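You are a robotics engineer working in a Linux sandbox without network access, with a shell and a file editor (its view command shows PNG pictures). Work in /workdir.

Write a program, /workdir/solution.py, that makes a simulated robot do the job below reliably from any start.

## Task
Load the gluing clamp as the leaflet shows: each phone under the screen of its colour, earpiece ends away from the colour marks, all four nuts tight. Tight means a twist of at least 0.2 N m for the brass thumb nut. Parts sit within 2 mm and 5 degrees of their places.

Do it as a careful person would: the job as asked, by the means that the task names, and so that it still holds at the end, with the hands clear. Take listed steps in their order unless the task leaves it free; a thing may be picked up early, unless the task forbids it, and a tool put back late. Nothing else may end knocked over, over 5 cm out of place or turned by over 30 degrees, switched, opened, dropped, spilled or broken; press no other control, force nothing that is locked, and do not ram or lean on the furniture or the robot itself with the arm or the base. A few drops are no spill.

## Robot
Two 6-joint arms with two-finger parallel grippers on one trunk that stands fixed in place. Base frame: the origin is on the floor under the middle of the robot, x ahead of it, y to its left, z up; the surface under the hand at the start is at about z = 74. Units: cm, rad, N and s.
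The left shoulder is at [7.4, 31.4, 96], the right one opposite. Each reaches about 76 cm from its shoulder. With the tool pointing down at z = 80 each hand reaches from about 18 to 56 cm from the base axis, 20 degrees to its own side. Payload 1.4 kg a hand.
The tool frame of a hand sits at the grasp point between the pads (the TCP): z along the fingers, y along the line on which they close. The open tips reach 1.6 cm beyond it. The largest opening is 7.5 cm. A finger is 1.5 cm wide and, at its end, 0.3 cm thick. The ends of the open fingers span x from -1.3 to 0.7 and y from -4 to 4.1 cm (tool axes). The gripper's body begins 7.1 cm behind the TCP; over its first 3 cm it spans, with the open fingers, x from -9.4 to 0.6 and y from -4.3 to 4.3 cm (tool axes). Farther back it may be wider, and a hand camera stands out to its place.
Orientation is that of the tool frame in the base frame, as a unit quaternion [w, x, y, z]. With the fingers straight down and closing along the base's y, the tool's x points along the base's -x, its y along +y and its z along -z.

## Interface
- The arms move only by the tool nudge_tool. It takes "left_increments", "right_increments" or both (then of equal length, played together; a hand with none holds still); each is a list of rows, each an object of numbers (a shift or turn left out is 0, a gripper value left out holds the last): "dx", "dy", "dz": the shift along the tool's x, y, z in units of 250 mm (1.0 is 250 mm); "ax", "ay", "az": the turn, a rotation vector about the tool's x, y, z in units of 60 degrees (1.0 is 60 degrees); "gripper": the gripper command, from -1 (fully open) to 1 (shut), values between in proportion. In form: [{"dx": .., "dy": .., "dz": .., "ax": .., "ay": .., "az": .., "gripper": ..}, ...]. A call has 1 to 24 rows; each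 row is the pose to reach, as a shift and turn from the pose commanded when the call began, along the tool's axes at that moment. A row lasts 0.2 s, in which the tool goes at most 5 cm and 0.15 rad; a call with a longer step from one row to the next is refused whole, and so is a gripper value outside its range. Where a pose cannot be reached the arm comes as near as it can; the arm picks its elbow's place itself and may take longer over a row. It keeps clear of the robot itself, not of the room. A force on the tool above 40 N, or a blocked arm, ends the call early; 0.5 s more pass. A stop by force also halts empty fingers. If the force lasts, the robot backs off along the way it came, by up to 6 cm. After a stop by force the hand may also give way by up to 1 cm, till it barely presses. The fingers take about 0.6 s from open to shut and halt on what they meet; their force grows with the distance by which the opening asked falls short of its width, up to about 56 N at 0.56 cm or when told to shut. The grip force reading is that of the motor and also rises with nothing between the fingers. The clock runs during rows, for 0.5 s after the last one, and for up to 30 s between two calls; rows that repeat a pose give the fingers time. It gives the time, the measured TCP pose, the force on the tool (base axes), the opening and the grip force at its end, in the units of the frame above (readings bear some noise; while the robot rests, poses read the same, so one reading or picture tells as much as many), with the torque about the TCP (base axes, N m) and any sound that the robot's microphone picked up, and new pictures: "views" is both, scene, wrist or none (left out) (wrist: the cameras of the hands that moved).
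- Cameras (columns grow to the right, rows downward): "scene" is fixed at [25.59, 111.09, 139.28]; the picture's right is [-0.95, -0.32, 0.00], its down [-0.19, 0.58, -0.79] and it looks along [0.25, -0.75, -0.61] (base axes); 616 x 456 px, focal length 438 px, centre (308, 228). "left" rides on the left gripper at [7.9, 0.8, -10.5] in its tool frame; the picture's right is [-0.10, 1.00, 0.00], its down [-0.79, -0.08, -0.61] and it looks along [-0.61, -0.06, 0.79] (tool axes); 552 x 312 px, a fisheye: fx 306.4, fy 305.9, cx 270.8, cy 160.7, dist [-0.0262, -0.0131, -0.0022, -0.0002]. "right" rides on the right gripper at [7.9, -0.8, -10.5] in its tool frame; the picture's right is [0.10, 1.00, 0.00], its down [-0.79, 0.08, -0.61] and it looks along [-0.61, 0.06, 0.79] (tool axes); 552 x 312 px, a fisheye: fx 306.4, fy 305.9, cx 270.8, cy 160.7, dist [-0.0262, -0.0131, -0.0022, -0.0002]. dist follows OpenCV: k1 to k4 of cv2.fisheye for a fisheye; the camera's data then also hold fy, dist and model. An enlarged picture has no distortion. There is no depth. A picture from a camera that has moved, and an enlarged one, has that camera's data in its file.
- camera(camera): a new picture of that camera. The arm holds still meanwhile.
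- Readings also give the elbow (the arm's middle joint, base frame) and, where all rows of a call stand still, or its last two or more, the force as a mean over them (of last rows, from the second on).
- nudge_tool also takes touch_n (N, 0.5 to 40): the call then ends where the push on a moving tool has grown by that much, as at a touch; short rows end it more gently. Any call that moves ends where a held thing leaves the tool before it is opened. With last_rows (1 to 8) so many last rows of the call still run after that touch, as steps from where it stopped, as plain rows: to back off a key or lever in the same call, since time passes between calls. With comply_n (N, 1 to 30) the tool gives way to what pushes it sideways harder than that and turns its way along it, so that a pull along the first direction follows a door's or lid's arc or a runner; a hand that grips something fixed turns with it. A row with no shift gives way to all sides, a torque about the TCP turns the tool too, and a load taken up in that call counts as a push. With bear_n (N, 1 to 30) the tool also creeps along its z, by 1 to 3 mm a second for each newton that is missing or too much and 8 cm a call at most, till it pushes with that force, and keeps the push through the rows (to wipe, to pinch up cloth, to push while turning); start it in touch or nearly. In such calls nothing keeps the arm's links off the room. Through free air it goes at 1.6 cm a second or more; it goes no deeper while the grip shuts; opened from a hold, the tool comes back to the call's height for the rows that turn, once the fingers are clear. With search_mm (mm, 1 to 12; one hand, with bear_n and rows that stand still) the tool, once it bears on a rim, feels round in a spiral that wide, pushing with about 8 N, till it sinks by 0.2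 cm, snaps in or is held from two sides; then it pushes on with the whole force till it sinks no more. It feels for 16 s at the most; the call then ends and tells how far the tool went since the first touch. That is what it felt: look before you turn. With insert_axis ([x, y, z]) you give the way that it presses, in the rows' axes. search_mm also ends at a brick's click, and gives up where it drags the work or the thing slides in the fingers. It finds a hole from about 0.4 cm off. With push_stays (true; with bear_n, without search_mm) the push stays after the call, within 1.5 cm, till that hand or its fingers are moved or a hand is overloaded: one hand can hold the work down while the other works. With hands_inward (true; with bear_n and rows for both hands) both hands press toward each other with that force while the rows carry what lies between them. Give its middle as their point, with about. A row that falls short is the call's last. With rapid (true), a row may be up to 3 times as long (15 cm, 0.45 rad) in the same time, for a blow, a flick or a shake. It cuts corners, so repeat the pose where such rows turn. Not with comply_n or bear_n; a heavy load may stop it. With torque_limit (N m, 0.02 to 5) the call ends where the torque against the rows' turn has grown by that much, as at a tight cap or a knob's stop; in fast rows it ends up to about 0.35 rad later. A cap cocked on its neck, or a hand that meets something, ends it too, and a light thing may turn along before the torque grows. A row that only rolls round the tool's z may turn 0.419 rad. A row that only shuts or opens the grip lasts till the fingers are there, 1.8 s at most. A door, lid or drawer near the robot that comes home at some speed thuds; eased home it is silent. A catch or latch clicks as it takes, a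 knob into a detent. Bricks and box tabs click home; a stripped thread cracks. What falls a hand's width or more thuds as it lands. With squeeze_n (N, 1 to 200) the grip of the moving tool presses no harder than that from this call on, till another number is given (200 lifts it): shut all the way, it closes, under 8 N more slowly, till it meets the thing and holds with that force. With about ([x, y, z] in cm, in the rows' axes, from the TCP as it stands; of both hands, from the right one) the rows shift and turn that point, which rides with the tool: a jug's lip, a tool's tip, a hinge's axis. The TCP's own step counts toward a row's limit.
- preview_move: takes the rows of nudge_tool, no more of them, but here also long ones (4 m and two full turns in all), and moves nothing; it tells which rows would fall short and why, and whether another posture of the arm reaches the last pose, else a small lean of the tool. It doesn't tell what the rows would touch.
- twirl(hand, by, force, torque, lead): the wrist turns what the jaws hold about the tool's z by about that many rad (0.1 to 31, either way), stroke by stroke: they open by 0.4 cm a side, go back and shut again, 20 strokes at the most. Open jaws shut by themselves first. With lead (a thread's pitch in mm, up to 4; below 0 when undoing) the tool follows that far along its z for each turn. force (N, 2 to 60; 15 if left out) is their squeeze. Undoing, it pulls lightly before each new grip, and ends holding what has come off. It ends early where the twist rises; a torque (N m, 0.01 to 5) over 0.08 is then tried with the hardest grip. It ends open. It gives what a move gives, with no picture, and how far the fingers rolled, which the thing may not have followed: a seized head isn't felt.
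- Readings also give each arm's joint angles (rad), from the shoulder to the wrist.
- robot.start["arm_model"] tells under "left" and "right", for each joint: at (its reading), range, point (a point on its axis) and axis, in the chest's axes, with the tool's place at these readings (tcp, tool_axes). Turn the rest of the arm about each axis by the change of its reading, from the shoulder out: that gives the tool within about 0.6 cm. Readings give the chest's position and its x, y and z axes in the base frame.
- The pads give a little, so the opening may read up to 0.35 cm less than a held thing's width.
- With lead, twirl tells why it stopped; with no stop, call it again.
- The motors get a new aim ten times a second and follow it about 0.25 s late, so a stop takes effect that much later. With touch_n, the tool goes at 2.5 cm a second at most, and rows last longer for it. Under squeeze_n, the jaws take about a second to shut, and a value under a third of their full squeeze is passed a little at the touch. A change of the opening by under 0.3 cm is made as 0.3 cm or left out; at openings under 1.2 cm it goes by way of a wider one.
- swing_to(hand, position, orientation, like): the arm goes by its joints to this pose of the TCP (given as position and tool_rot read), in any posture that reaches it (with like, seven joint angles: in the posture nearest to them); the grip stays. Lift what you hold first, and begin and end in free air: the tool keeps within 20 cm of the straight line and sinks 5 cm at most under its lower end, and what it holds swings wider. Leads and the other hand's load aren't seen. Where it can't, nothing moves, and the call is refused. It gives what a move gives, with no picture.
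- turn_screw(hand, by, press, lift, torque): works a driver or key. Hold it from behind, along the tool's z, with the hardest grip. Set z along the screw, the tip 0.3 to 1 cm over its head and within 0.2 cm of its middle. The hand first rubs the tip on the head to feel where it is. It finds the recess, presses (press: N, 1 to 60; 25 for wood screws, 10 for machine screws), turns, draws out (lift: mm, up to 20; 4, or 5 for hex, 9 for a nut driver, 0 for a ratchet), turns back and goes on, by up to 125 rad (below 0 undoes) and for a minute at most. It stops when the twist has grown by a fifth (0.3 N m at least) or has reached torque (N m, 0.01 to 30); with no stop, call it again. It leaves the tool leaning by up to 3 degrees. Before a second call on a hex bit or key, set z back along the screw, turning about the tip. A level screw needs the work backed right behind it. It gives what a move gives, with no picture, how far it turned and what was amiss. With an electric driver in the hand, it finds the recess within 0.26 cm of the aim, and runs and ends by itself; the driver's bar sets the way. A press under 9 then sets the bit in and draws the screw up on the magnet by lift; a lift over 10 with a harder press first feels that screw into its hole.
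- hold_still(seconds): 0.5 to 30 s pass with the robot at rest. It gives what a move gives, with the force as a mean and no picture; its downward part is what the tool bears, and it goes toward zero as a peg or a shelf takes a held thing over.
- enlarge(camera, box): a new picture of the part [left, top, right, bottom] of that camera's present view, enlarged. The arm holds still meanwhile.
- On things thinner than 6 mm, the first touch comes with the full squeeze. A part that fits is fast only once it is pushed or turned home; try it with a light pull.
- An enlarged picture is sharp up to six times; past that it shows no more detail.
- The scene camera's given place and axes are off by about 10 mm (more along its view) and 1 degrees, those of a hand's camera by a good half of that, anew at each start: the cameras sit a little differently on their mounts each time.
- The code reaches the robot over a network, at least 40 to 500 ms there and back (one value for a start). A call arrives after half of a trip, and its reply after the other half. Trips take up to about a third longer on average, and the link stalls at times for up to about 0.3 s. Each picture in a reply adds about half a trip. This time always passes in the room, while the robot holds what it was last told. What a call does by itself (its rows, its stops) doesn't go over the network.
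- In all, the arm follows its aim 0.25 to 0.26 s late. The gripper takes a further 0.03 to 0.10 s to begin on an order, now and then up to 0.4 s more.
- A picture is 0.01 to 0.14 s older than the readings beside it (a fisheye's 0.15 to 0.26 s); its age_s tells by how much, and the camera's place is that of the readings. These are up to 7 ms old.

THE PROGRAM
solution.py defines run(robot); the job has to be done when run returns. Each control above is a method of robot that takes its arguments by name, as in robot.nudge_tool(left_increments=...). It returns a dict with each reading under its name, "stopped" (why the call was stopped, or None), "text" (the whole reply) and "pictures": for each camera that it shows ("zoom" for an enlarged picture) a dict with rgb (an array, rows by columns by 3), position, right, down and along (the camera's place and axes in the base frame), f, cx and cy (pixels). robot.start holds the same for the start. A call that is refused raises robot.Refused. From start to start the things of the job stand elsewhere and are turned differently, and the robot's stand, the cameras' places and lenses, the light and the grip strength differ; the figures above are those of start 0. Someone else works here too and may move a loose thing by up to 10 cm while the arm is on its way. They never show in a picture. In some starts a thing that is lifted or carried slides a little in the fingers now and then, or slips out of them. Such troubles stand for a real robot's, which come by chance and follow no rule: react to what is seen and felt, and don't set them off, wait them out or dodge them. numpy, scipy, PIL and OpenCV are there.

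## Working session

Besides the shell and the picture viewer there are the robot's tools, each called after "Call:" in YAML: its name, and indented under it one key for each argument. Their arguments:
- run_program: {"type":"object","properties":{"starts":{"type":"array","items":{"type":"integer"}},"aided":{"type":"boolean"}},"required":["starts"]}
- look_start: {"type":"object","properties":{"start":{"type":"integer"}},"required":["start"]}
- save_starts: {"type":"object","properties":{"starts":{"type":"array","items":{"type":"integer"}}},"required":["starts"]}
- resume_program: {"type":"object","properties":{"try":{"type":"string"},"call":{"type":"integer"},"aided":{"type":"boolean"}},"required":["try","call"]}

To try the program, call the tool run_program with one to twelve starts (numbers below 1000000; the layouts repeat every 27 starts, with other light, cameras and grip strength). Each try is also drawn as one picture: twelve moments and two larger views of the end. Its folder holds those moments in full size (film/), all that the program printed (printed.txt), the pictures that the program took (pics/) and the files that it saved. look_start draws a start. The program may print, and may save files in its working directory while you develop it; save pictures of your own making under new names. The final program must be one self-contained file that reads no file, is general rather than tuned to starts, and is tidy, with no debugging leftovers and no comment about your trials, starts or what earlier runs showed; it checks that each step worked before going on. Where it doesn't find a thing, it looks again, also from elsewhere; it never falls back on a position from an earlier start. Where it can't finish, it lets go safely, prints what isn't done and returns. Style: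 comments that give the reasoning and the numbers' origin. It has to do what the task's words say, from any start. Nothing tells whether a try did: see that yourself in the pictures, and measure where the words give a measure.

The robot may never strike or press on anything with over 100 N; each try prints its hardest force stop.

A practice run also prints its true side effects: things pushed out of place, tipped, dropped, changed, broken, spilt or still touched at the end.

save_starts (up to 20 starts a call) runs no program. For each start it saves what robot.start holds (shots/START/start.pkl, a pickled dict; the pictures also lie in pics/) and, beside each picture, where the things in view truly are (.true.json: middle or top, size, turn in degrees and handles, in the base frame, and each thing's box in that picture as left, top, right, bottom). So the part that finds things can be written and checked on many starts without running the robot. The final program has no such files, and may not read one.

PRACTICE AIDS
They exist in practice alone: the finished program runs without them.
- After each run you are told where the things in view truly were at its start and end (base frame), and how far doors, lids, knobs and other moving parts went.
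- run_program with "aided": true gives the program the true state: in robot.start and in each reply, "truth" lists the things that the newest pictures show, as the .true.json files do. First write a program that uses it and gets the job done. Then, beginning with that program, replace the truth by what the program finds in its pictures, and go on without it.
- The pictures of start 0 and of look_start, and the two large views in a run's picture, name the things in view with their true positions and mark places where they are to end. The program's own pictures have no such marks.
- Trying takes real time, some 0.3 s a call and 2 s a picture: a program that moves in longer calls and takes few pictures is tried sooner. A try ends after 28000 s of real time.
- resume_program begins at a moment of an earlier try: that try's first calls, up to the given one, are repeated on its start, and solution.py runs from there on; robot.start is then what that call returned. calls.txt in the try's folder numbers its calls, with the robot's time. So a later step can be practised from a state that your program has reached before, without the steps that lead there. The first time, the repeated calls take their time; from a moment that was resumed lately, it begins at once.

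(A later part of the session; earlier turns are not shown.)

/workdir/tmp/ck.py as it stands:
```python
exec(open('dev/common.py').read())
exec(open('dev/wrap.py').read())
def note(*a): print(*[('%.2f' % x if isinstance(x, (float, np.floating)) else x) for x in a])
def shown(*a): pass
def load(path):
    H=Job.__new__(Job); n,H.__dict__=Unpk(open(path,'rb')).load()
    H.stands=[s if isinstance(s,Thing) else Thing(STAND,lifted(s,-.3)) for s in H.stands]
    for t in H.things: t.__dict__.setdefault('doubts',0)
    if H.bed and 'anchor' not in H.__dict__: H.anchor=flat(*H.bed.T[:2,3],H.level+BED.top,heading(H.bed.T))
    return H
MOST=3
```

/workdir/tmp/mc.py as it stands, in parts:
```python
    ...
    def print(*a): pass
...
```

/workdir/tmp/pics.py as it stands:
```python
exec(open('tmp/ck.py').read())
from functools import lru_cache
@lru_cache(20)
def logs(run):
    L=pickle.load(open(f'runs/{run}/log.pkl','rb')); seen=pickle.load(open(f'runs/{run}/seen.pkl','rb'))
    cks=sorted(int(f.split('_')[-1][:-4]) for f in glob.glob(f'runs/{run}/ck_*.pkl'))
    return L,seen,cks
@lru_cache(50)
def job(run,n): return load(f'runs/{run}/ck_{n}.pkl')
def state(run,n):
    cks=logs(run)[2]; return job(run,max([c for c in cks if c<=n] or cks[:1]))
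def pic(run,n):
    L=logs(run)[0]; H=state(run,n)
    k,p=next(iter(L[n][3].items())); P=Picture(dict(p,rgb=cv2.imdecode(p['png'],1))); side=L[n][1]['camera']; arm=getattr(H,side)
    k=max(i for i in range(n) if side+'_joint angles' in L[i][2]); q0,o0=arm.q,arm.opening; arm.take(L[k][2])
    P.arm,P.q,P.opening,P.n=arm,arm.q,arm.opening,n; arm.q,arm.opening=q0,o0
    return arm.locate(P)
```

```bash
cd /workdir; cat src/50_arm.py; cat src/40_kin.py
```

```text
class Trouble(Exception):
    """A step did not work out."""


class Short(Trouble):
    """The arm did not quite get to a row's pose."""


def tool_axes(yaw, tilt=0.0, lean=0.0):
    """Fingers down, the camera looking along `yaw`; `tilt` swings the tips that way, `lean` to its left."""
    return turn(z=yaw) @ turn(y=-tilt) @ turn(x=lean) @ turn(y=np.pi)


class Arm:
    """Commands an arm in joint space, since its friction and its errors are those of the joints."""

    # Measured friction, in degrees of command: a joint rests within BAND of BIAS, trails by that much
    # as it slides, and begins to move under a pulse of one row of KICK. All are corrected in use.
    BIAS = np.array([0, -0.2, -0.5, 0, 0, 0]) * DEG
    BAND = np.array([0.4, 1.55, 1.1, 0.7, 0.7, 0.8]) * DEG
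    KICK = np.array([1.2, 3.2, 1.6, 1.2, 1.25, 1.3]) * DEG
    # The joints' turns in a hop: they raise the tool by 2.5 cm, and cancel each other sideways.
    HOP = np.array([1.2, -2.0, -2.0, 2.6, 2.6, 2.4]) * DEG
    SHOULDER = np.eye(6)[1]
    STIFFNESS = np.repeat((8000, 600), 3)  # N cm a rad, from the forces read as the command leads a blocked arm

    def __init__(self, robot, side):
        self.robot, self.side, self.chain = robot, side, Chain(robot.start, side)
        self.bias, self.band, self.kick = self.BIAS, self.BAND, np.array([self.KICK] * 2)
        self.errors, self.aim, self.mat = np.zeros(15), None, None
        self.take(robot.start)
        # The mount as the robot takes it to be, and as measured against the fingers.
        self.mount = self.given_mount = inv(self.T) @ camera_pose(robot.start['pictures'][side])

    def take(self, reply):
        """The readings of the angles are good to 0.0006 rad; those of the position, to 0.01 cm, refine them."""
        self.reply, self.opening = reply, reply[self.side + '_opening']
        q, (w, x, y, z) = self.chain.angles(reply[self.side + '_joint angles']), reply[self.side + '_tool_rot']
        read = pose(reply[self.side + '_position'], Rotation.from_quat((x, y, z, w)).as_matrix())
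        weights = np.repeat((0.0006 / 0.01, 1), 3)
        J, miss = self.chain.jacobian(q) * weights[:, None], gap(self.chain.forward(q), read) * weights
        self.q = q + np.linalg.solve(J.T @ J + np.eye(6), J.T @ miss)

    # The readings' errors: an offset at each joint, sag at the three pitch joints that grows with
    # the hand's distance from them, and a small turn and shift of the hand.
    def bend(self, q, errors):
        out = self.chain.pivots(q).imag
        return errors[:6] + np.r_[0, errors[6:9] * (out[3] - out[:3]) / 30, 0, 0]

    def true(self, q, errors=None):
        errors = self.errors if errors is None else errors
        return self.chain.forward(q + self.bend(q, errors)) @ pose(errors[12:], rot(errors[9:12]))

    def solve(self, T):
        q = self.chain.inverse(T @ inv(pose(self.errors[12:], rot(self.errors[9:12]))))
        return q - self.bend(q - self.errors[:6], self.errors)

    @property
    def T(self):
        return self.true(self.q)

    def slack(self, q, bend=0.3):
        """How far the joints are from their ends, less room to command past the friction, in rad.

        The elbow keeps a bend; 0.3 rad of it costs only 0.6 cm of reach.
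        """
        straight = -np.angle(self.chain.links[1] / self.chain.links[0])
        return min((q - self.chain.low).min() - 0.04, (self.chain.high - q).min() - 0.04, q[2] - straight - bend)

    def headroom(self, T, opening=7.5):
        """How far the hand is from where the robot's own body stops it or blocks its view.

        As preview_move shows, balls on the fingers, camera and wrist keep off the trunk's beam and the arm's column.
        """
        read = self.chain.forward(self.solve(T))
        fingers = [(x, side * (opening / 2 + y), z, radius) for side in (-1, 1)
                   for x, y, z, radius in ((-7.5, 0.45, -5.4, 3.8), (-1, 0.95, -3.2, 3.3))]
        balls = np.array([(8.2, 0, -11.7, 3.6), (*-self.chain.hand, 5.8)] + fingers)
        centres, tip = apply(read, balls[:, :3]), apply(read, TIP)
        beam = norm(np.maximum(np.abs(centres) - (14.8, 42, 83.9), 0))
        column = norm((centres - self.chain.base)[:, :2]) - 7
        # Where the line of sight to the fingertips passes the beam's top.
        x, y, _ = tip + (centres[0] - tip) * ramp(85, tip[2], max(centres[0, 2], tip[2] + 0.1))
        return min((np.minimum(beam, column) - balls[:, 3]).min() - 0.6, max(x - 18.5, abs(y) - 46))

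    def reaches(self, T, bend=0.3):
        return self.slack(self.solve(T), bend) > 0 and self.headroom(T) > 0

    def within_reach(self, T, bend=0.3):
        """The pose, shifted toward the arm's base or away from it as far as it has to be."""
        inward = unit((self.chain.base - T[:3, 3]) * (1, 1, 0))
        shifted = (shift(*d * inward) @ T for d in sorted(np.arange(-10, 30, 0.5), key=abs))
        return next((near for near in shifted if self.reaches(near, bend)), T)

    def polar(self, azimuth, radius, z, yaw=0, tilt=0):
        """A pose about the arm's base; angles are in degrees, toward the robot's middle."""
        inward = -np.sign(self.chain.base[1]) * DEG
        return (pose(self.chain.base) @ turn(z=inward * azimuth) @ shift(radius, 0, z)
                @ tool_axes(inward * yaw, tilt * DEG))

    def bearing(self, point):
        x, y = (point - self.chain.base)[:2]
        return np.arctan2(y, x)

    def view(self, point, distance, yaw, tilt=0.0):
        """A pose that shows the point in the free part of the picture, 0.2 rad above the fingertips."""
        return pose(point) @ tool_axes(yaw, tilt) @ pose(-apply(self.mount, distance * unit(np.array([0, -0.2, 1]))))

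    def sync(self):
        """Rows count from the commanded pose, which is unknown after a stop; this sets it anew."""
        T = self.chain.forward(self.q)
        self.aim, (x, y, z, w) = self.q, Rotation.from_matrix(T[:3, :3]).as_quat()
        with suppress(self.robot.Refused):
            self.take(self.robot.swing_to(hand=self.side, position=T[:3, 3].tolist(), orientation=[w, x, y, z]))

    def row(self, aim):
        step = inv(self.chain.forward(self.aim)) @ self.chain.forward(aim)
        values = np.r_[step[:3, 3] / 25, rotvec(step[:3, :3]) / (60 * DEG)].tolist()
        return dict(zip(('dx', 'dy', 'dz', 'ax', 'ay', 'az'), values))

    def play(self, aims, opening=None, **options):
        """One row for each set of joint angles, or more where a step would be too long."""
        if self.aim is None:
            self.sync()
        steps = [self.aim]
        for aim in np.clip(aims, self.chain.low + 0.005, self.chain.high - 0.005):
            d = gap(self.chain.forward(steps[-1]), self.chain.forward(aim))
            steps += list(np.linspace(steps[-1], aim, int(max(norm(d[:3]) / 4.5, norm(d[3:]) / 0.14)) + 2)[1:])
        jaws = {} if opening is None else {'gripper': float(np.clip(1 - opening / 3.75, -1, 1))}
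        for first in range(1, len(steps), 24):
            part = steps[first:first + 24]
            rows = [{**self.row(aim), **jaws} for aim in part]
            try:
                self.take(self.robot.nudge_tool(**{self.side + '_increments': rows}, **options))
            except self.robot.Refused as refusal:
                self.aim = None
                raise Trouble(f'the {self.side} arm refused a move: {refusal}')
            fault = self.reply['stopped'] or [text for key, text in self.reply.items() if 'out of reach' in key]
            self.aim = None if fault else part[-1]
            if fault:
                raise (Trouble if self.reply['stopped'] else Short)(f'the {self.side} arm stopped: {fault}')

    def path(self, a, b, speed):
        """Rows from a to b: the TCP goes straight, eased at both ends, and turns as the joints would."""
        A, B = self.true(a), self.true(b)
        swing = np.abs(b - a)
        n = int(1.5 * max(norm(B[:3, 3] - A[:3, 3]) / speed, norm(swing[[0, 4, 5]]) / 0.14,
                          abs((b - a)[1:4].sum()) / 0.14)) + 2
        rows = []
        for t in (1 - np.cos(np.pi * np.arange(1, n) / n)) / 2:
            T = self.true(a + t * (b - a))
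            q = self.solve(pose(A[:3, 3] + t * (B - A)[:3, 3], T[:3, :3]))
            rows.append(q if self.slack(q) > -0.1 else a + t * (b - a))
        return rows + [b]

    def friction(self, q):
        """The shoulder's grows with its load, and so with the reach; BAND holds at 42 cm."""
        radius = norm((self.chain.forward(q)[:3, 3] - self.chain.base)[:2])
        return self.band * (1, max(radius, 30) / 42, 1, 1, 1, 1)

    def learn(self, miss, sense, gain):
        """Corrects by what turns in these senses fell short. Loads change often, the friction hardly."""
        miss = gain * np.abs(sense) * miss.clip(-0.8 * DEG, 0.8 * DEG)
        self.bias = np.clip(self.bias + miss, self.BIAS - DEG, self.BIAS + DEG)
        self.band = np.clip(self.band + 0.25 * sense * miss, 0.6 * self.BAND, 1.6 * self.BAND)

    @property
    def rest(self):
        """The command under which no joint creeps, and the arm neither presses nor springs when a load goes."""
        return self.q + self.bias

    def lead(self, rows):
        """Adds the friction to each joint in the sense in which it last turned; also gives the last senses."""
        aims, mark, sense = [], self.q, np.zeros(6)
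        for q in rows:
            turned = np.abs(q - mark) > 0.1 * DEG
            sense, mark = np.where(turned, np.sign(q - mark), sense), np.where(turned, q, mark)
            aims.append(q + self.bias + sense * self.friction(q))
        return aims, sense

    def strain(self, q, force):
        """How far the command has to lead the joints for the fingertips to exert the force."""
        lever = self.chain.axes(q) @ TIP
        return self.chain.jacobian(q).T @ np.r_[force, np.cross(lever, force)] / self.STIFFNESS

    def joints_for(self, goal):
        q = self.solve(goal)
        if self.slack(q) < -0.12:
            raise Trouble(f'the {self.side} arm does not reach {goal[:3, 3].round(1)}')
        return q

    def rows_through(self, goals, speed):
        rows = [self.q]
        for goal in goals:
            rows += self.path(rows[-1], self.joints_for(goal), speed)
        return rows[1:]

    def follow(self, rows, **options):
        """Runs through the joint angles and comes to rest."""
        track = np.array([self.q, *rows])
        aims, sense = self.lead(rows)
        self.play(aims + aims[-1:] * 2, **options)
        # Only a joint that ends on a long turn in one sense shows how it trails.
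        self.learn(track[-1] - self.q, sense * (sense * (track[-1] - track[-4:][0]) > 2 * DEG), 0.25)

    def go(self, *goals, speed=4.0, **options):
        """Moves through the poses at up to `speed` cm a row."""
        rows = self.rows_through(goals, speed)
        try:
            self.follow(rows, **options)
        except Short:
            # A row on the way that fell short of the robot's own body does no harm if the goal is reached.
            self.follow(self.rows_through(goals[-1:], speed), **options)
        note('go', self.side, rows[-1], 'miss', (self.q - rows[-1]) / DEG, gap(goals[-1], self.T)[:3])  # dev

    def hop(self, q):
        """Rises, first by the shoulder alone so as to drag nothing, and comes down onto the joint angles.

        Every joint ends on a turn in a known sense, which repeats to about 0.07 cm.
        """
        away, friction = np.sign(self.HOP), self.friction(q)
        # Near the robot's own body, the top of the hop may be cut short.
        with suppress(Short):
            self.play([self.rest - self.SHOULDER * (friction + 2 * DEG)] * 2
                      + [q + self.bias - away * friction + share * (self.HOP + 2 * away * friction)
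                         for share in (1, 1, 1, 0.83, 0.67, 0.5, 0.33, 0.17, 0, 0, 0)])
        self.learn(q - self.q, -away, 0.5)
        note('hop', (self.q - q) / DEG, gap(self.true(q), self.T)[:3], self.bias / DEG, self.band / DEG)  # dev

    def pulse(self, turns):
        """Turns joints by less than their friction: a pulse moves one by about half its excess."""
        before, sense = self.q, np.sign(turns)
        which = (sense > 0).astype(int), range(6)
        self.play([self.rest + sense * self.kick[which] + turns / 0.55, self.rest, self.rest])
        short = sense * (turns - (self.q - before))
        stuck = sense * (self.q - before) < 0.04 * DEG
        self.kick[which] += np.where(stuck & (sense != 0), 0.12 * DEG, np.clip(0.6 * short, -0.15 * DEG, 0.1 * DEG))
        self.kick = self.kick.clip(0.6 * self.KICK, 1.5 * self.KICK)
        note('pulse', turns / DEG, (self.q - before) / DEG)  # dev

    def turns_to(self, held, goal):
        """Turns of the shoulder and the wrist that give a frame on the tool the goal's place and heading."""
        T, joints, turns = self.T @ held, [1, 3, 4, 5], np.zeros(6)
        J = np.array([gap(T, self.true(self.q + d) @ held) for d in 1e-4 * np.eye(6)[joints]]).T / 1e-4
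        turns[joints] = np.linalg.solve(J[[0, 1, 2, 5]], gap(T, goal)[[0, 1, 2, 5]])
        return turns

    def line_up(self, held, goal, height, within):
        """Sets the arm so that the shoulder alone will lower a frame on the tool onto the goal.

        Hops bring it near, and pulses of the wrist `within` so many cm. Tells whether it had to move.
        """
        over, hops, moves = self.joints_for(goal @ inv(held)) - self.shoulder_turn(height), 0, 0
        while moves < 8:
            turns = self.turns_to(held, goal)
            askew = norm(gap(goal, self.true(self.q + turns) @ held)[3:]) > 0.025 or abs(turns[3:]).max() > 2 * DEG
            # The levers, in cm, by which the wrist's joints move the ends of a part.
            turns *= np.abs(turns) * (0, 0, 0, 30, 24, 12) > within
            if hops < 3 and (askew or not -0.45 < (self.T @ held - goal)[2, 3] - height < 0.7):
                hops += 1
                self.hop(over)
            elif turns.any():
                self.pulse(turns.clip(-3 * DEG, 3 * DEG))
            else:
                break
            moves += 1
        return moves > 0

    def shoulder_turn(self, depth):
        return self.SHOULDER * 0.01 * depth / (self.T - self.true(self.q + 0.01 * self.SHOULDER))[2, 3]

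    def lower(self, depth):
        """Sinks by the shoulder alone, a little past the depth: the soft arm then presses with 1 to 3 N."""
        # From rest, the shoulder needs 0.8 degrees more than its friction to set off.
        push = self.SHOULDER * (np.maximum(self.shoulder_turn(depth) + 0.3 * DEG, 0.9 * DEG) + self.friction(self.q))
        before = self.T  # dev
        self.play(self.rest + np.outer((0.5, 0.7, 0.85, 1, 1, 1), push))
        note('lower', depth, push[1] / DEG, gap(before, self.T), self.reply[self.side + '_ft_force'])  # dev

    def lower_further(self, depth):
        """While its command still leads, the shoulder follows in steps as small as 0.3 degrees."""
        self.play([self.aim + self.shoulder_turn(depth)] * 2)

    def wiggle(self, size):
        """Works the tool that many cm to and fro in a star, under the standing push, so that a hole finds its stud.

        The swivel and the wrist's pitch do it, on levers of about 48 and 22 cm: they have little friction.
        """
        middle, joints, aims = self.aim, np.eye(6)[[0, 3]], []
        for way, share in (((1, 0), 1), ((0, 1), 1), ((1, 1), 0.8), ((1, -1), 0.8), ((1, 1), 0.2)):
            swing = way * (self.band[[0, 3]] + share * size / np.array([48, 22])) @ joints
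            aims += [middle + swing] * 2 + [middle - swing] * 2
        before = self.T  # dev
        # At full stretch a swing may fall short.
        with suppress(Short):
            self.play(aims + [middle] * 2)
        note('wiggle', size, gap(before, self.T) * [1, 1, 1, 57, 57, 57])  # dev

    def drag(self, way):
        """Pulls a heavy thing along. The arm is soft, so each joint is commanded ahead by all that it has lagged."""
        start, lead, length = self.T, np.zeros(6), norm(way)
        for _ in range(30):
            done = (self.T - start)[:3, 3] @ unit(way)
            if done > length - 0.25 or np.abs(lead).max() > 0.45:
                break
            q = self.solve(shift(*unit(way) * min(done + 0.8, length)) @ start)
            with suppress(Short):
                self.play([q + self.bias + lead] * 3)
            lead += 0.9 * (q - self.q)
            note('drag', done, lead / DEG, gap(start, self.T) * [1, 1, 1, 57, 57, 57], self.reply[self.side + '_ft_force'])  # dev
        with suppress(Short):
            self.play([self.rest + share * lead for share in (0.6, 0.3, 0, 0)])

    def relax(self):
        self.play([self.rest])

    def grip(self, opening, squeeze=200):
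        # An arm that is held back by what it grips counts as falling short.
        with suppress(Short):
            self.play([self.rest if self.aim is None else self.aim], opening, squeeze_n=squeeze)

    def look(self, box=None):
        if box is None:
            reply, name = self.robot.camera(camera=self.side), self.side
        else:
            reply, name = self.robot.enlarge(camera=self.side, box=[int(v) for v in box]), 'zoom'
        picture = Picture(reply['pictures'][name])
        picture.arm, picture.q, picture.opening = self, self.q, self.opening
        picture.n = LOG and LOG.n  # dev
        return self.locate(picture)

    def settle_in(self, pictures):
        """Takes the white balance from the mat, and the camera's place from the fingers in its view."""
        self.mat, fingers = mat_colour(pictures), make_fingers(self.opening)
        for picture in pictures:
            picture.T, picture.hand = self.given_mount, []
        # The camera's given place is off by about 0.6 cm along each axis; the search covers four times that.
        trust, shifts = (0.5, 0.5, 0.008, 0.008), prism(grid(-2.2, 2.2, -2.2, 2.2, 0.55), -0.9, 0.9)
        found = max((fit(pictures, fingers, pose(p), 0.4, trust) for p in shifts), key=lambda s: s.share)
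        found = max((found, fit(pictures, fingers, pose(found.T[:3, 3]), 0.2, trust)), key=lambda s: s.share)
        note('fingers', self.side, found.share, gap(np.eye(4), found.T))  # dev
        if found.share > 0.5:
            self.mount = inv(found.T) @ self.given_mount

    def locate(self, picture):
        """Gives a picture its camera's pose by the errors as now known."""
        T = self.true(picture.q)
        picture.T, picture.mat = T @ self.mount, self.mat
        picture.hand = [(body, T) for body in finger_bodies(picture.opening)]
        return picture


# ---------------------------------------------------------------- the arms

def camera_pose(data):
    return pose(data['position'], rot(rotvec(np.array([data['right'], data['down'], data['along']]).T)))


class Chain:
    """An arm's kinematics: a swivel, three pitch joints in one plane, a wrist yaw and a roll."""

    def __init__(self, start, side):
        model = start['arm_model'][side]
        self.used = [i for i, axis in enumerate(model['axis']) if norm(np.array(axis)) > 0.5]
        # One arm counts its swivel, wrist yaw and roll the other way round.
        mirror = -np.sign(model['axis'][0][2])
        self.sense = np.array([mirror, 1, 1, 1, mirror, mirror])
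        q, points = self.angles(model['at']), np.array(model['point'])[self.used] + start['chest position']
        self.low, self.high = np.sort([self.angles(end) for end in np.array(model['range']).T], axis=0)
        self.base = points[0] * (1, 1, 0)
        R = self.axes(q)
        # The wrist centre is where the roll axis meets that of the wrist yaw.
        points[4] = points[5] + R[:, 2] * ((points[4] - points[5]) @ R[:, 2])
        plane = apply(turn(z=q[0]), points[1:5] - self.base) @ (1j, 0, 1)
        # In the arm's plane, as complex numbers (up + i outward), each link at pitch 0.
        self.shoulder, self.links = plane[0], np.diff(plane) / np.exp(1j * np.cumsum(q[1:4]))
        self.hand = (np.array(model['tcp']) + start['chest position'] - points[4]) @ R * (1, 0, 1)

    def angles(self, reading):
        middle = np.array([0, 0, 0, 0, np.pi / 2, 0])
        return middle + self.sense * (np.array(reading)[self.used] - middle)

    @staticmethod
    def axes(q):
        return rot((0, 0, -q[0])) @ rot((0, q[1:4].sum(), 0)) @ rot((np.pi / 2 - q[4], 0, 0)) @ rot((0, 0, -q[5]))

    def pivots(self, q):
        return self.shoulder + np.r_[0, np.cumsum(self.links * np.exp(1j * np.cumsum(q[1:4])))]

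    def forward(self, q):
        wrist, R = self.pivots(q)[-1], self.axes(q)
        return pose(self.base + (wrist.imag * np.cos(q[0]), -wrist.imag * np.sin(q[0]), wrist.real) + R @ self.hand, R)

    def inverse(self, T):
        """The joint angles with the elbow up; too far a pose gives a straight elbow."""
        x, y, z = T[:3, 3] - T[:3, :3] @ self.hand - self.base
        swivel = -np.arctan2(y, x)
        R = rot((0, 0, swivel)) @ T[:3, :3]
        pitch = np.pi + np.arctan2(-R[0, 2], -R[2, 2])
        yaw, roll = np.pi / 2 + np.arcsin(R[1, 2]), -np.arctan2(R[1, 0], R[1, 1])
        span = z + 1j * np.hypot(x, y) - self.shoulder - self.links[2] * np.exp(1j * pitch)
        a, b = np.abs(self.links[:2])
        bend = np.arccos(np.clip((abs(span) ** 2 - a * a - b * b) / (2 * a * b), -1, 1))
        elbow = bend - np.angle(self.links[1] / self.links[0])
        shoulder = np.angle(span / (self.links[0] + self.links[1] * np.exp(1j * elbow)))
        return np.array([swivel, shoulder, elbow, pitch - shoulder - elbow, yaw, roll])

    def jacobian(self, q):
        T = self.forward(q)
        return np.array([gap(T, self.forward(q + d)) for d in 1e-4 * np.eye(6)]).T / 1e-4
```

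```bash
cd /workdir; cat tools/ed.py; cat dev/wrap.py; ls runs | tail -30; cat tools/n.sh; cat tmp/smoke.py | head -80
```

```text
def P(n):
    import glob
    return glob.glob(f'/workdir/src/{n}*.py')[0] if isinstance(n,int) else n
def sub(path, old, new):
    path=P(path); s=open(path).read(); assert s.count(old)==1,(path,old[:60],s.count(old)); open(path,'w').write(s.replace(old,new))
def cut(path, a, b, new):
    path=P(path); s=open(path).read(); assert s.count(a)==1,(path,a[:60],s.count(a)); i=s.index(a); j=s.index(b,i) if b else len(s); open(path,'w').write(s[:i]+new+s[j:])


# ---- dev wrapper
import pickle, time, base64, zlib, sys, traceback, io
np.set_printoptions(suppress=True, precision=2, linewidth=220, floatmode='fixed')
LOG = None
NOTES = sys.stdout
RESUME = globals().get('RESUME')
STOP = None; MOST = 10
def note(*a):
    print('[%d %.0f]' % (LOG.n, LOG.t) if LOG else '', *[('%.2f' % x if isinstance(x, (float, np.floating)) else x) for x in a], file=NOTES, flush=True)
class Log:
    def __init__(s, robot):
        s.r = robot; s.L = []; s.start = robot.start; s.Refused = robot.Refused; s.n = 0; s.t = 0; s.seen = []; s.base = 0
        s.add('start', {}, robot.start, 0)
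    def add(s, n, k, r, dt):
        pics = {c: dict({a: b for a, b in p.items() if a != 'rgb'}, png=cv2.imencode('.jpg', np.asarray(p['rgb']), [1, 97, cv2.IMWRITE_JPEG_SAMPLING_FACTOR, 0x111111])[1]) for c, p in (r.get('pictures') or {}).items()}
        s.L.append((n, k, dict({a: b for a, b in r.items() if a not in ('pictures', 'text')}, real=dt), pics)); s.t = r.get('time_s', s.t)
    def __getattr__(s, n):
        if n.startswith('__'): raise AttributeError(n)
        f = getattr(s.r, n)
        def g(**k):
            t = time.time()
            try: r = f(**k)
            except s.Refused as e:
                note('REFUSED', n, e); s.n += 1; s.add(n, k, {}, 0); raise
            s.n += 1; s.add(n, k, r, time.time() - t); return r
        return g
    def save(s): pickle.dump(s.L, open('log.pkl', 'wb')); pickle.dump(s.seen, open('seen.pkl', 'wb'))
def shown(p, shape, seen): LOG.seen.append((p.n, shape.name, inv(p.T) @ seen.T, seen.share, inv(p.hand[0][1]) @ p.T, p.opening))
def all_shapes(): return {s.name: s for s in globals().values() if isinstance(s, Shape)} | {s.name: s for s in COUNT}
class Pk(pickle.Pickler):
    def persistent_id(s, o):
        if isinstance(o, Shape): return ('shape', o.name)
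        if isinstance(o, Log): return ('log', 0)
        if isinstance(o, type) and globals().get(o.__name__) is o and not o.__module__.startswith(('scipy', 'numpy')): return ('class', o.__name__)
        if isinstance(o, dict) and 'pictures' in o: return ('dict', {k: v for k, v in o.items() if k != 'pictures'})
class Unpk(pickle.Unpickler):
    def persistent_load(s, p): return all_shapes()[p[1]] if p[0] == 'shape' else LOG if p[0] == 'log' else globals()[p[1]] if p[0] == 'class' else p[1]
def ckpt(H, label=''):
    n = LOG.base + LOG.n
    with open('ck_%d.pkl' % n, 'wb') as f: Pk(f).dump((n, H.__dict__))
    note('CKPT', n, label)
def restore(cls):
    H = cls.__new__(cls); LOG.base, H.__dict__ = Unpk(io.BytesIO(zlib.decompress(base64.b64decode(RESUME)))).load(); return H
real_run = globals().get('run')
def run(robot):
    global LOG, NOTES
    NOTES = open('notes.txt', 'w')
    LOG = Log(robot); t = time.time(); c = time.process_time()
    try: (globals().get('experiment') or real_run)(LOG)
    except Exception as e: traceback.print_exc(file=NOTES); print('CRASH', repr(e))
    finally:
        note('END real %.0f cpu %.0f' % (time.time() - t, time.process_time() - c)); LOG.save()
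028_start3
028_start4
028_start6
028_start7
028_start8
028_start9
029_start28
029_start29
029_start30
029_start31
029_start32
029_start33
029_start35
029_start38
029_start39
029_start40
029_start66
029_start93
030_start14
030_start15
030_start16
030_start17
030_start18
030_start19
030_start20
030_start21
030_start22
030_start23
030_start24
030_start25
#!/bin/bash
# n.sh RUN [from to] : notes without the bulk
f=/workdir/runs/$1/notes.txt
if [ -z "$2" ]; then grep -E "PLAN|RELAY|RAKE|TROUBLE|END|Error|STROKE" $f | cut -c1-${W:-130}
else awk -v a=$2 -v b=$3 '/^\[[0-9]+ [0-9]+\]/{n=substr($1,2)+0} n>=a&&n<=b' $f | grep -vE "${X:-spot\?|pulse|CKPT| go (left|right)}" | cut -c1-${W:-150}; fi
exec(open('tmp/pics.py').read())
def play(self,aims,opening=None,**k):
    aims=np.array(aims); self.aim=aims[-1]; self.q=self.aim-self.bias
    if opening is not None: self.opening=max(opening,getattr(self,'stop',0))
    self.trace=getattr(self,'trace',[])+[self.true(a)[:3,3] for a in aims]
def follow(self,rows,**k):
    play(self,[r+self.bias for r in rows],**k)
Arm.play,Arm.follow=play,follow
# carry a nut
run='029_start38'
for n in logs(run)[2]:
    H=load(f'runs/{run}/ck_{n}.pkl'); num,free=H.next_step()
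    if num!=5: continue
    for t,seat in H.next_things(free)[:1]:
        w=H.best_hold(H.left,t,t.T,H.landing(NUT,seat))
        if not w: continue
        arm=H.left; arm.q=arm.solve(lifted(t.T@w[1],2.5)); arm.aim=arm.q; arm.opening=2.4; t.held=inv(w[1]); arm.trace=[]
        H.carry(arm,t,w[2]); tr=np.array(arm.trace); print(n,len(tr)); print(apply(inv(H.bed.T),tr)[::4].round(1).tolist())
H=state(run,776); nut=[t for t in H.things if t.shape is NUT and t.seat is None][0]
nut.T=flat(45,5,H.level+0.4+1.3,0.7)@ON_RIM
Arm.look=lambda s,b=None:None; H.spot=lambda *a:None; H.lose=lambda t:print('lose')
H.left.trace=[]; H.topple(nut); print(np.array(H.left.trace)[::3].round(1).tolist())
```

```bash
cd /workdir; for r in 030_start23 030_start17; do grep -E "DRAW|STROKE" runs/$r/notes.txt | cut -c1-210; echo; done; grep -E "RUN " runs/030_start23/notes.txt | cut -c1-100 | sed -n '1,14p'; grep -nE "^(PHONE|SCREEN|PAD|PLATEN|BAR|NUT|STAND|BED|TIP|STUD)" -A1 src/20_shapes.py src/10_geom.py | cut -c1-170
```

```text
[1149 1850] STROKE [ 3.60 13.30  5.70] -12.62 8.00 [ 85.94 -85.94]
[1246 2061] STROKE [ -3.60 -13.30   5.70] -8.81 34.00 [ 50.13 -50.13]
[1355 2290] STROKE [  3.60 -13.30   5.70] -6.60 47.00 [ 42.97 -42.97]
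[1419 2423] STROKE [  3.60 -13.30   5.70] -5.78 43.00 [ 28.65 -42.97]
[1542 2662] STROKE [-3.60 13.30  5.70] -12.71 0.00 [ 85.94 -85.94]
[1635 2862] STROKE [ 3.60 13.30  5.70] -11.89 8.00 [ 71.62 -71.62]
[1655 2894] DRAW [ 3.60 13.30] 32.38 0.04 6:0.00 13:0.01 19:0.02 32:0.02 44:0.01 57:0.03 69:0.00 82:0.04 95:0.00 107:0.07 120:0.04 132:0.03 136:0.03 [ 0.19 -0.01  0.17] 2.39
[1657 2896] STROKE [ -3.60 -13.30   5.70] -8.81 34.00 [ 50.13 -50.13]
[1679 2933] DRAW [ -3.60 -13.30] 31.38 0.09 6:-0.01 13:0.01 19:0.02 32:0.00 44:-0.01 57:0.05 69:0.01 82:0.02 93:0.03 [ 0.17  0.03 -0.31] 2.33
[1681 2936] STROKE [  3.60 -13.30   5.70] -5.78 43.00 [ 28.65 -42.97]
[1697 2962] DRAW [  3.60 -13.30] 30.12 0.06 6:0.06 13:0.03 19:0.02 32:0.05 44:0.06 57:0.02 64:0.04 [ 0.04  0.15 -0.00] 2.48
[1699 2965] STROKE [-3.60 13.30  5.70] -11.98 0.00 [ 71.62 -71.62]
[1723 3002] DRAW [-3.60 13.30] 32.38 0.04 6:0.06 13:0.03 19:0.01 32:0.01 44:0.03 57:0.03 69:0.04 82:0.01 95:0.05 107:0.06 120:0.02 132:0.06 136:0.02 [ 0.16 -0.03  0.38] 2.33
[1725 3005] STROKE [ 3.60 13.30  5.70] -11.89 8.00 [ 71.62 -71.62]
[1747 3039] DRAW [ 3.60 13.30] 34.75 0.00 6:0.03 13:0.02 19:0.07 32:0.04 44:0.05 57:0.04 69:0.01 82:-0.01 95:0.03 107:0.02 120:0.07 132:0.02 136:0.05 [ 0.21 -0.07  0.27] 2.29
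[1749 3042] STROKE [ -3.60 -13.30   5.70] -8.81 34.00 [ 50.13 -50.13]
[1775 3087] DRAW [ -3.60 -13.30] 33.00 0.08 6:-0.01 13:0.01 19:0.02 32:0.02 44:0.04 57:0.01 69:0.04 82:0.05 93:0.03 [ 0.15  0.08 -0.27] 2.33
[1777 3090] STROKE [  3.60 -13.30   5.70] -5.78 43.00 [ 28.65 -42.97]
[1791 3111] DRAW [  3.60 -13.30] 31.25 0.04 6:0.09 13:0.05 19:0.02 32:0.09 44:0.02 57:0.03 64:0.03 [ 0.04  0.04 -0.41] 2.33
[1793 3114] STROKE [-3.60 13.30  5.70] -11.98 0.00 [ 71.62 -71.62]
[1817 3152] DRAW [-3.60 13.30] 34.75 0.07 6:-0.03 13:-0.01 19:0.00 32:0.02 44:-0.04 57:0.01 69:-0.01 82:0.03 95:-0.01 107:0.00 120:-0.01 132:0.01 136:0.03 [ 0.14 -0.08  0.24] 2.33
[1819 3155] STROKE [ 3.60 13.30  5.70] -11.89 8.00 [ 71.62 -71.62]
[1841 3189] DRAW [ 3.60 13.30] 37.12 0.03 6:0.01 13:0.06 19:0.00 32:0.03 44:0.07 57:0.02 69:0.04 82:0.05 95:0.03 107:0.06 120:0.04 132:0.07 136:0.06 [0.10 0.08 0.14] 2.33
[1843 3192] STROKE [ -3.60 -13.30   5.70] -8.81 34.00 [ 50.13 -50.13]
[1864 3226] DRAW [ -3.60 -13.30] 34.62 0.04 6:0.03 13:0.03 19:0.09 32:0.07 44:0.05 57:0.05 69:0.12 76:0.07 88:0.05 93:0.04 [ 0.17 -0.05 -0.26] 2.33
[1866 3229] STROKE [  3.60 -13.30   5.70] -5.78 43.00 [ 28.65 -42.97]
[1880 3250] DRAW [  3.60 -13.30] 32.38 0.02 6:0.07 13:0.05 19:0.08 32:0.07 44:0.08 57:0.07 64:0.02 [ 0.01  0.49 -0.42] 2.33
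[1882 3252] STROKE [-3.60 13.30  5.70] -11.98 0.00 [ 71.62 -71.62]
[1904 3286] DRAW [-3.60 13.30] 37.12 0.03 6:0.02 13:0.02 19:0.05 32:0.04 44:0.04 57:0.03 69:0.04 82:0.04 95:0.06 107:0.05 120:0.05 132:0.05 136:0.05 [0.03 0.21 0.17] 2.33
[1906 3289] STROKE [ 3.60 13.30  5.70] -11.89 8.00 [ 71.62 -71.62]
[1928 3324] DRAW [ 3.60 13.30] 39.50 0.02 6:0.07 13:0.06 19:0.00 32:0.08 44:0.04 57:0.05 69:0.06 82:0.02 95:0.09 107:-0.01 120:0.05 132:0.05 136:0.10 [0.09 0.14 0.10] 2.33
[1930 3328] STROKE [ -3.60 -13.30   5.70] -8.81 34.00 [ 50.13 -50.13]
[1946 3353] DRAW [ -3.60 -13.30] 36.25 0.04 6:0.06 13:0.07 19:0.04 32:0.03 44:0.07 57:0.06 69:0.08 82:0.06 93:0.12 [ 0.12  0.07 -0.42] 2.33
[1948 3356] STROKE [  3.60 -13.30   5.70] -5.78 43.00 [ 28.65 -42.97]
[1962 3376] DRAW [  3.60 -13.30] 33.50 0.07 6:0.06 13:-0.01 19:0.09 32:0.07 44:0.05 57:0.02 64:0.02 [ 0.16 -0.08 -0.39] 2.48
[1964 3380] STROKE [-3.60 13.30  5.70] -11.98 0.00 [ 71.62 -71.62]
[1980 3404] DRAW [-3.60 13.30] 38.34 0.05 6:0.08 13:0.02 19:0.04 32:0.11 44:0.16 50:0.17 57:0.26 63:0.31 69:0.40 [0.11 0.09 0.09] 2.33
[1982 3407] STROKE [ 3.60 13.30  5.70] -11.89 8.00 [ 71.62 -71.62]
[1990 3420] DRAW [ 3.60 13.30] 39.72 0.05 6:0.32 13:0.46 [ 0.08 -0.13  0.02] 2.33
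[1992 3422] STROKE [ -3.60 -13.30   5.70] -8.81 34.00 [ 50.13 -50.13]
[2009 3446] DRAW [ -3.60 -13.30] 37.88 0.06 6:0.07 13:0.09 19:0.10 32:0.10 44:0.06 57:0.14 63:0.10 76:0.17 82:0.18 88:0.21 93:0.60 [ 0.13  0.23 -0.37] 2.33
[2011 3448] STROKE [  3.60 -13.30   5.70] -5.78 43.00 [ 28.65 -42.97]
[2025 3469] DRAW [  3.60 -13.30] 34.62 0.10 6:0.02 13:0.02 19:-0.01 32:0.01 44:0.01 57:0.06 64:0.05 [ 0.08 -0.01 -0.32] 2.33
[2027 3472] STROKE [  3.60 -13.30   5.70] -5.78 43.00 [ 28.65 -42.97]
[2043 3494] DRAW [  3.60 -13.30] 35.75 0.04 6:0.11 13:0.18 19:0.15 25:0.22 32:0.08 44:0.24 50:0.26 57:0.29 63:0.32 64:0.31 [ 0.13  0.02 -0.34] 2.33
[2045 3497] STROKE [  3.60 -13.30   5.70] -5.78 43.00 [ 28.65 -42.97]
[2056 3514] DRAW [  3.60 -13.30] 36.41 0.06 6:0.17 13:0.22 19:0.12 25:-0.06 38:0.42 [ 0.19 -0.06 -0.30] 2.33
[2058 3517] STROKE [ 3.60 13.30  5.70] -11.89 8.00 [ 71.62 -71.62]
[2067 3532] DRAW [ 3.60 13.30] 39.94 0.01 6:0.01 13:0.51 [ 0.21 -0.00  0.12] 2.29
[2069 3535] STROKE [ -3.60 -13.30   5.70] -8.81 34.00 [ 50.13 -50.13]
[2076 3546] DRAW [ -3.60 -13.30] 37.98 0.05 6:0.78 [-0.16 -0.05 -0.21] 2.33
[2078 3549] STROKE [  3.60 -13.30   5.70] -5.78 43.00 [ 28.65 -42.97]
[2085 3558] DRAW [  3.60 -13.30] 36.52 0.08 6:0.42 [ 0.11 -0.05 -0.10] 2.42
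[2087 3561] STROKE [-3.60 13.30  5.70] -11.98 0.00 [ 71.62 -71.62]
[2097 3576] DRAW [-3.60 13.30] 38.77 0.06 6:0.21 13:0.02 19:0.13 25:0.58 [0.26 0.13 0.25] 2.29

[770 1532] STROKE [ 3.60 13.30  5.70] -12.61 8.00 [ 85.94 -85.94]
[843 1721] STROKE [ -3.60 -13.30   5.70] -12.62 8.00 [ 85.94 -85.94]
[918 1914] STROKE [  3.60 -13.30   5.70] -9.99 29.00 [ 64.46 -64.46]
[989 2113] STROKE [-3.60 13.30  5.70] -12.71 0.00 [ 85.94 -85.94]
[1064 2313] STROKE [ 3.60 13.30  5.70] -11.88 8.00 [ 71.62 -71.62]
[1086 2356] DRAW [ 3.60 13.30] 32.38 0.01 6:0.04 13:0.05 19:0.07 32:0.03 44:0.04 57:0.04 69:0.04 82:0.05 95:0.03 107:0.03 120:0.04 132:0.02 136:0.06 [ 0.10  0.24 -0.01] 2.32
[1088 2359] STROKE [ -3.60 -13.30   5.70] -11.89 8.00 [ 71.62 -71.62]
[1110 2401] DRAW [ -3.60 -13.30] 32.38 0.03 6:0.09 13:0.04 19:0.03 32:0.06 44:0.05 57:0.01 69:0.07 82:0.05 95:0.09 107:0.04 120:0.06 132:0.04 136:0.01 [0.30 0.36 0.03] 2.34
[1112 2404] STROKE [  3.60 -13.30   5.70] -9.99 29.00 [ 64.46 -64.46]
[1135 2449] DRAW [  3.60 -13.30] 31.38 0.02 6:0.07 13:0.04 19:0.00 32:0.04 44:0.05 57:0.05 69:0.08 82:0.05 95:0.07 107:0.04 120:0.06 122:0.07 [ 0.22 -0.01 -0.14] 2.45
[1137 2453] STROKE [-3.60 13.30  5.70] -11.98 0.00 [ 71.62 -71.62]
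[1157 2491] DRAW [-3.60 13.30] 32.38 0.01 6:0.05 13:0.06 19:0.06 32:0.06 44:0.04 57:0.02 69:0.03 82:0.05 95:0.06 107:0.03 120:0.03 132:0.06 136:0.05 [ 0.34 -0.00  0.29] 2.41
[1159 2495] STROKE [ 3.60 13.30  5.70] -11.88 8.00 [ 71.62 -71.62]
[1179 2532] DRAW [ 3.60 13.30] 34.75 0.05 6:0.03 13:0.00 19:0.02 32:0.06 44:-0.03 57:0.05 69:0.01 82:0.00 95:0.00 107:0.01 120:0.01 132:0.05 136:0.05 [ 0.25 -0.07  0.28] 2.30
[1181 2536] STROKE [ -3.60 -13.30   5.70] -11.89 8.00 [ 71.62 -71.62]
[1201 2573] DRAW [ -3.60 -13.30] 34.75 0.04 6:0.00 13:0.05 19:0.08 32:0.01 44:0.04 57:0.03 69:0.03 82:0.03 95:0.06 107:0.01 120:0.03 132:0.00 136:0.00 [0.33 0.09 0.23] 2.30
[1203 2576] STROKE [  3.60 -13.30   5.70] -9.99 29.00 [ 64.46 -64.46]
[1224 2617] DRAW [  3.60 -13.30] 33.50 0.09 6:-0.03 13:-0.02 19:-0.03 32:0.00 44:0.00 57:-0.02 69:-0.01 82:-0.03 95:-0.04 107:0.01 120:0.01 122:0.00 [ 0.16 -0.07  0.16] 2.45
[1226 2620] STROKE [-3.60 13.30  5.70] -11.98 0.00 [ 71.62 -71.62]
[1248 2664] DRAW [-3.60 13.30] 34.75 0.04 6:0.00 13:0.02 19:0.03 32:-0.01 44:0.02 57:0.01 69:0.00 82:0.00 95:0.01 107:0.03 120:0.03 132:0.02 136:0.02 [ 0.25 -0.03  0.18] 2.32
[1250 2667] STROKE [ 3.60 13.30  5.70] -11.88 8.00 [ 71.62 -71.62]
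[1270 2705] DRAW [ 3.60 13.30] 37.12 0.03 6:0.03 13:0.06 19:0.03 32:0.05 44:0.01 57:0.02 69:0.05 82:0.00 95:0.04 107:0.01 120:0.01 132:0.05 136:0.02 [0.18 0.20 0.08] 2.32
[1272 2709] STROKE [ -3.60 -13.30   5.70] -11.89 8.00 [ 71.62 -71.62]
[1292 2745] DRAW [ -3.60 -13.30] 37.12 0.02 6:0.05 13:0.01 19:0.02 32:0.03 44:0.04 57:0.03 69:0.06 82:0.05 95:0.02 107:0.06 120:0.07 132:0.10 136:0.04 [0.26 0.05 0.11] 2.30
[1294 2749] STROKE [  3.60 -13.30   5.70] -9.99 29.00 [ 64.46 -64.46]
[1317 2793] DRAW [  3.60 -13.30] 35.15 0.00 6:0.04 13:0.09 19:0.08 32:0.08 44:0.12 50:0.10 63:0.12 69:0.16 76:0.22 82:0.27 88:0.29 95:0.37 [ 0.15  0.17 -0.24] 2.32
[1319 2796] STROKE [-3.60 13.30  5.70] -11.98 0.00 [ 71.62 -71.62]
[1346 2847] DRAW [-3.60 13.30] 37.12 0.05 6:0.00 13:-0.01 19:0.03 32:-0.02 44:0.06 57:0.03 69:0.04 82:0.16 88:0.13 95:0.11 107:0.22 113:0.19 120:0.27 126:0.27 132:0.27 136:0.31 [0.20 0.03 0.26] 2.32
[1349 2852] STROKE [ 3.60 13.30  5.70] -11.88 8.00 [ 71.62 -71.62]
[1364 2881] DRAW [ 3.60 13.30] 37.78 0.03 6:0.18 13:0.17 19:0.23 25:0.21 32:0.31 38:0.43 [-0.27 -0.36 -0.22] 2.32
[1366 2884] STROKE [ -3.60 -13.30   5.70] -11.89 8.00 [ 71.62 -71.62]
[1373 2898] DRAW [ -3.60 -13.30] 37.23 0.03 6:0.62 [0.07 0.01 0.09] 2.32
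[1375 2901] STROKE [-3.60 13.30  5.70] -11.98 0.00 [ 71.62 -71.62]
[1382 2913] DRAW [-3.60 13.30] 37.23 0.06 6:0.50 [ 0.10  0.20 -0.14] 2.34
[1384 2916] STROKE [ 3.60 13.30  5.70] -11.88 8.00 [ 71.62 -71.62]
[1391 2928] DRAW [ 3.60 13.30] 37.89 0.05 6:0.37 [ 0.02  0.10 -0.34] 2.41
[1393 2931] STROKE [ -3.60 -13.30   5.70] -11.89 8.00 [ 71.62 -71.62]
[1400 2944] DRAW [ -3.60 -13.30] 37.34 0.04 6:0.59 [ 0.01 -0.03 -0.12] 2.32
[1402 2947] STROKE [  3.60 -13.30   5.70] -9.99 29.00 [ 64.46 -64.46]
[1411 2964] DRAW [  3.60 -13.30] 35.26 0.06 6:0.51 [ 0.13 -0.04  0.02] 2.32
[1413 2967] STROKE [-3.60 13.30  5.70] -11.98 0.00 [ 71.62 -71.62]
[1420 2980] DRAW [-3.60 13.30] 37.34 0.05 6:0.41 [0.12 0.15 0.08] 2.32

[1163 1880] RUN 3.00 0.08 5.65 [ 0.09 -0.17  0.07] 2.48
[1172 1900] RUN 6.00 0.06 5.61 [ 0.11 -0.13  0.19] 2.45
[1181 1920] RUN 9.00 0.09 5.53 [ 0.10 -0.33  0.27] 2.29
[1190 1939] RUN 12.00 0.07 5.47 [ 0.09 -0.22  0.10] 2.33
[1199 1959] RUN 15.00 0.04 5.44 [ 0.11 -0.27  0.24] 2.39
[1208 1978] RUN 18.00 0.09 5.38 [ 0.14 -0.06  0.24] 2.45
[1217 1998] RUN 21.00 0.06 5.33 [ 0.14 -0.15  0.18] 2.48
[1226 2018] RUN 24.00 0.05 5.21 [ 0.06 -0.14 -0.08] 2.42
[1235 2037] RUN 27.00 0.04 5.22 [ 0.12 -0.07  0.18] 2.33
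[1244 2057] RUN 30.00 0.07 5.12 [ 0.12 -0.15  0.00] 2.33
[1253 2077] RUN 1.75 0.09 5.75 [ 0.36  0.19 -0.42] 2.33
[1258 2088] RUN 3.50 0.06 5.56 [ 0.42  0.08 -0.20] 2.39
[1263 2099] RUN 5.25 0.07 5.53 [ 0.35  0.10 -0.27] 2.48
[1268 2110] RUN 7.00 0.11 5.50 [ 0.32  0.02 -0.28] 2.48
src/20_shapes.py:64:PHONE_HALF = {'white': (5.8, 2.8), 'gold': (6.2, 2.95), 'blue': (6.6, 3.1)}
src/20_shapes.py-65-NEST_V = {'white': 8.4, 'gold': 0.0, 'blue': -8.4}
src/20_shapes.py:66:STUD_U, STUD_V, STUD_TOP = 3.6, 13.3, 5.1
src/20_shapes.py-67-FACE = 0.35  # tool x of the fingers' side that faces the camera; the tip ends 1.3 behind it
src/20_shapes.py:68:TIP = np.array([0.15, 0, 1.8])  # the point between the fingers that meets a table first, in the tool frame
src/20_shapes.py-69-ON_RIM = turn(y=np.pi / 2) @ shift(z=0.45)  # a nut that stands on its rim, in a level frame at the rim's middle
--
src/20_shapes.py:224:PHONE = {colour: make_phone(colour) for colour in COLOURS}
src/20_shapes.py:225:SCREEN = {colour: make_screen(colour) for colour in COLOURS}
src/20_shapes.py:226:PLATEN = make_slab('platen', 5.7, 2.75, 0.8, 0.27, 'black', 'black')
src/20_shapes.py:227:PAD, BAR, NUT, WHEEL, BED = make_pad(), make_bar(), make_nut(), make_nut(on_rim=True), make_bed()
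src/20_shapes.py:228:STAND = Shape('stand', (4.35, 2.05), 0.85)  # 0.35 larger all round, as its place is known only from its screen's
src/20_shapes.py-229-COUNT = {**dict.fromkeys([*PHONE.values(), *SCREEN.values()], 1), PAD: 3, PLATEN: 3, BAR: 2, NUT: 4}
```

```bash
cd /workdir; cat tmp/pics.py; cat > tmp/st2.py <<'E'
import pickle,glob,numpy as np,re,sys
for run in sorted(glob.glob('runs/030_*')+glob.glob('runs/029_*')):
    try: L=pickle.load(open(run+'/log.pkl','rb'))
    except Exception as e: continue
    plan={}
    for l in open(run+'/notes.txt'):
        m=re.match(r'\[(\d+) \d+\] (PLAN|RELAY) (\S+ \S+)',l)
        if m: plan[int(m[1])]=m[2][0]+' '+m[3]
    out=[];cur=''
    for i in range(2,len(L)-1):
        cur=plan.get(i,cur)
        n,k,r,_=L[i]
        if n=='nudge_tool' and 'left_increments' in k and len(k['left_increments'])==1 and 'gripper' not in k['left_increments'][0] and L[i-1][0] in('enlarge','camera') and L[i-1][2].get('left_grip_force',0)>3:
            j=i-1
            while 'left_position' not in L[j][2]: j-=1
            d=np.array(r['left_position'])-L[j][2]['left_position']
            out.append((i,cur,d))
    big=[(i,c,d.round(2).tolist()) for i,c,d in out if np.hypot(*d[:2])>0.1 and c[0]=='P' and c.split()[1] not in('nut','bar')]
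    print(run[5:],len(out),big)
E
timeout 500 python3 tmp/st2.py
```

```text
exec(open('tmp/ck.py').read())
from functools import lru_cache
@lru_cache(20)
def logs(run):
    L=pickle.load(open(f'runs/{run}/log.pkl','rb')); seen=pickle.load(open(f'runs/{run}/seen.pkl','rb'))
    cks=sorted(int(f.split('_')[-1][:-4]) for f in glob.glob(f'runs/{run}/ck_*.pkl'))
    return L,seen,cks
@lru_cache(50)
def job(run,n): return load(f'runs/{run}/ck_{n}.pkl')
def state(run,n):
    cks=logs(run)[2]; return job(run,max([c for c in cks if c<=n] or cks[:1]))
def pic(run,n):
    L=logs(run)[0]; H=state(run,n)
    k,p=next(iter(L[n][3].items())); P=Picture(dict(p,rgb=cv2.imdecode(p['png'],1))); side=L[n][1]['camera']; arm=getattr(H,side)
    k=max(i for i in range(n) if side+'_joint angles' in L[i][2]); q0,o0=arm.q,arm.opening; arm.take(L[k][2])
    P.arm,P.q,P.opening,P.n=arm,arm.q,arm.opening,n; arm.q,arm.opening=q0,o0
    return arm.locate(P)
029_start28 0 []
029_start29 0 []
029_start30 0 []
029_start31 0 []
029_start32 0 []
029_start33 0 []
029_start35 0 []
029_start38 0 []
029_start39 0 []
029_start40 0 []
029_start66 0 []
029_start93 0 []
030_start14 0 []
030_start15 0 []
030_start16 0 []
030_start17 0 []
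030_start18 0 []
030_start19 0 []
030_start20 0 []
030_start21 0 []
030_start22 0 []
030_start23 0 []
030_start24 0 []
030_start25 0 []
```

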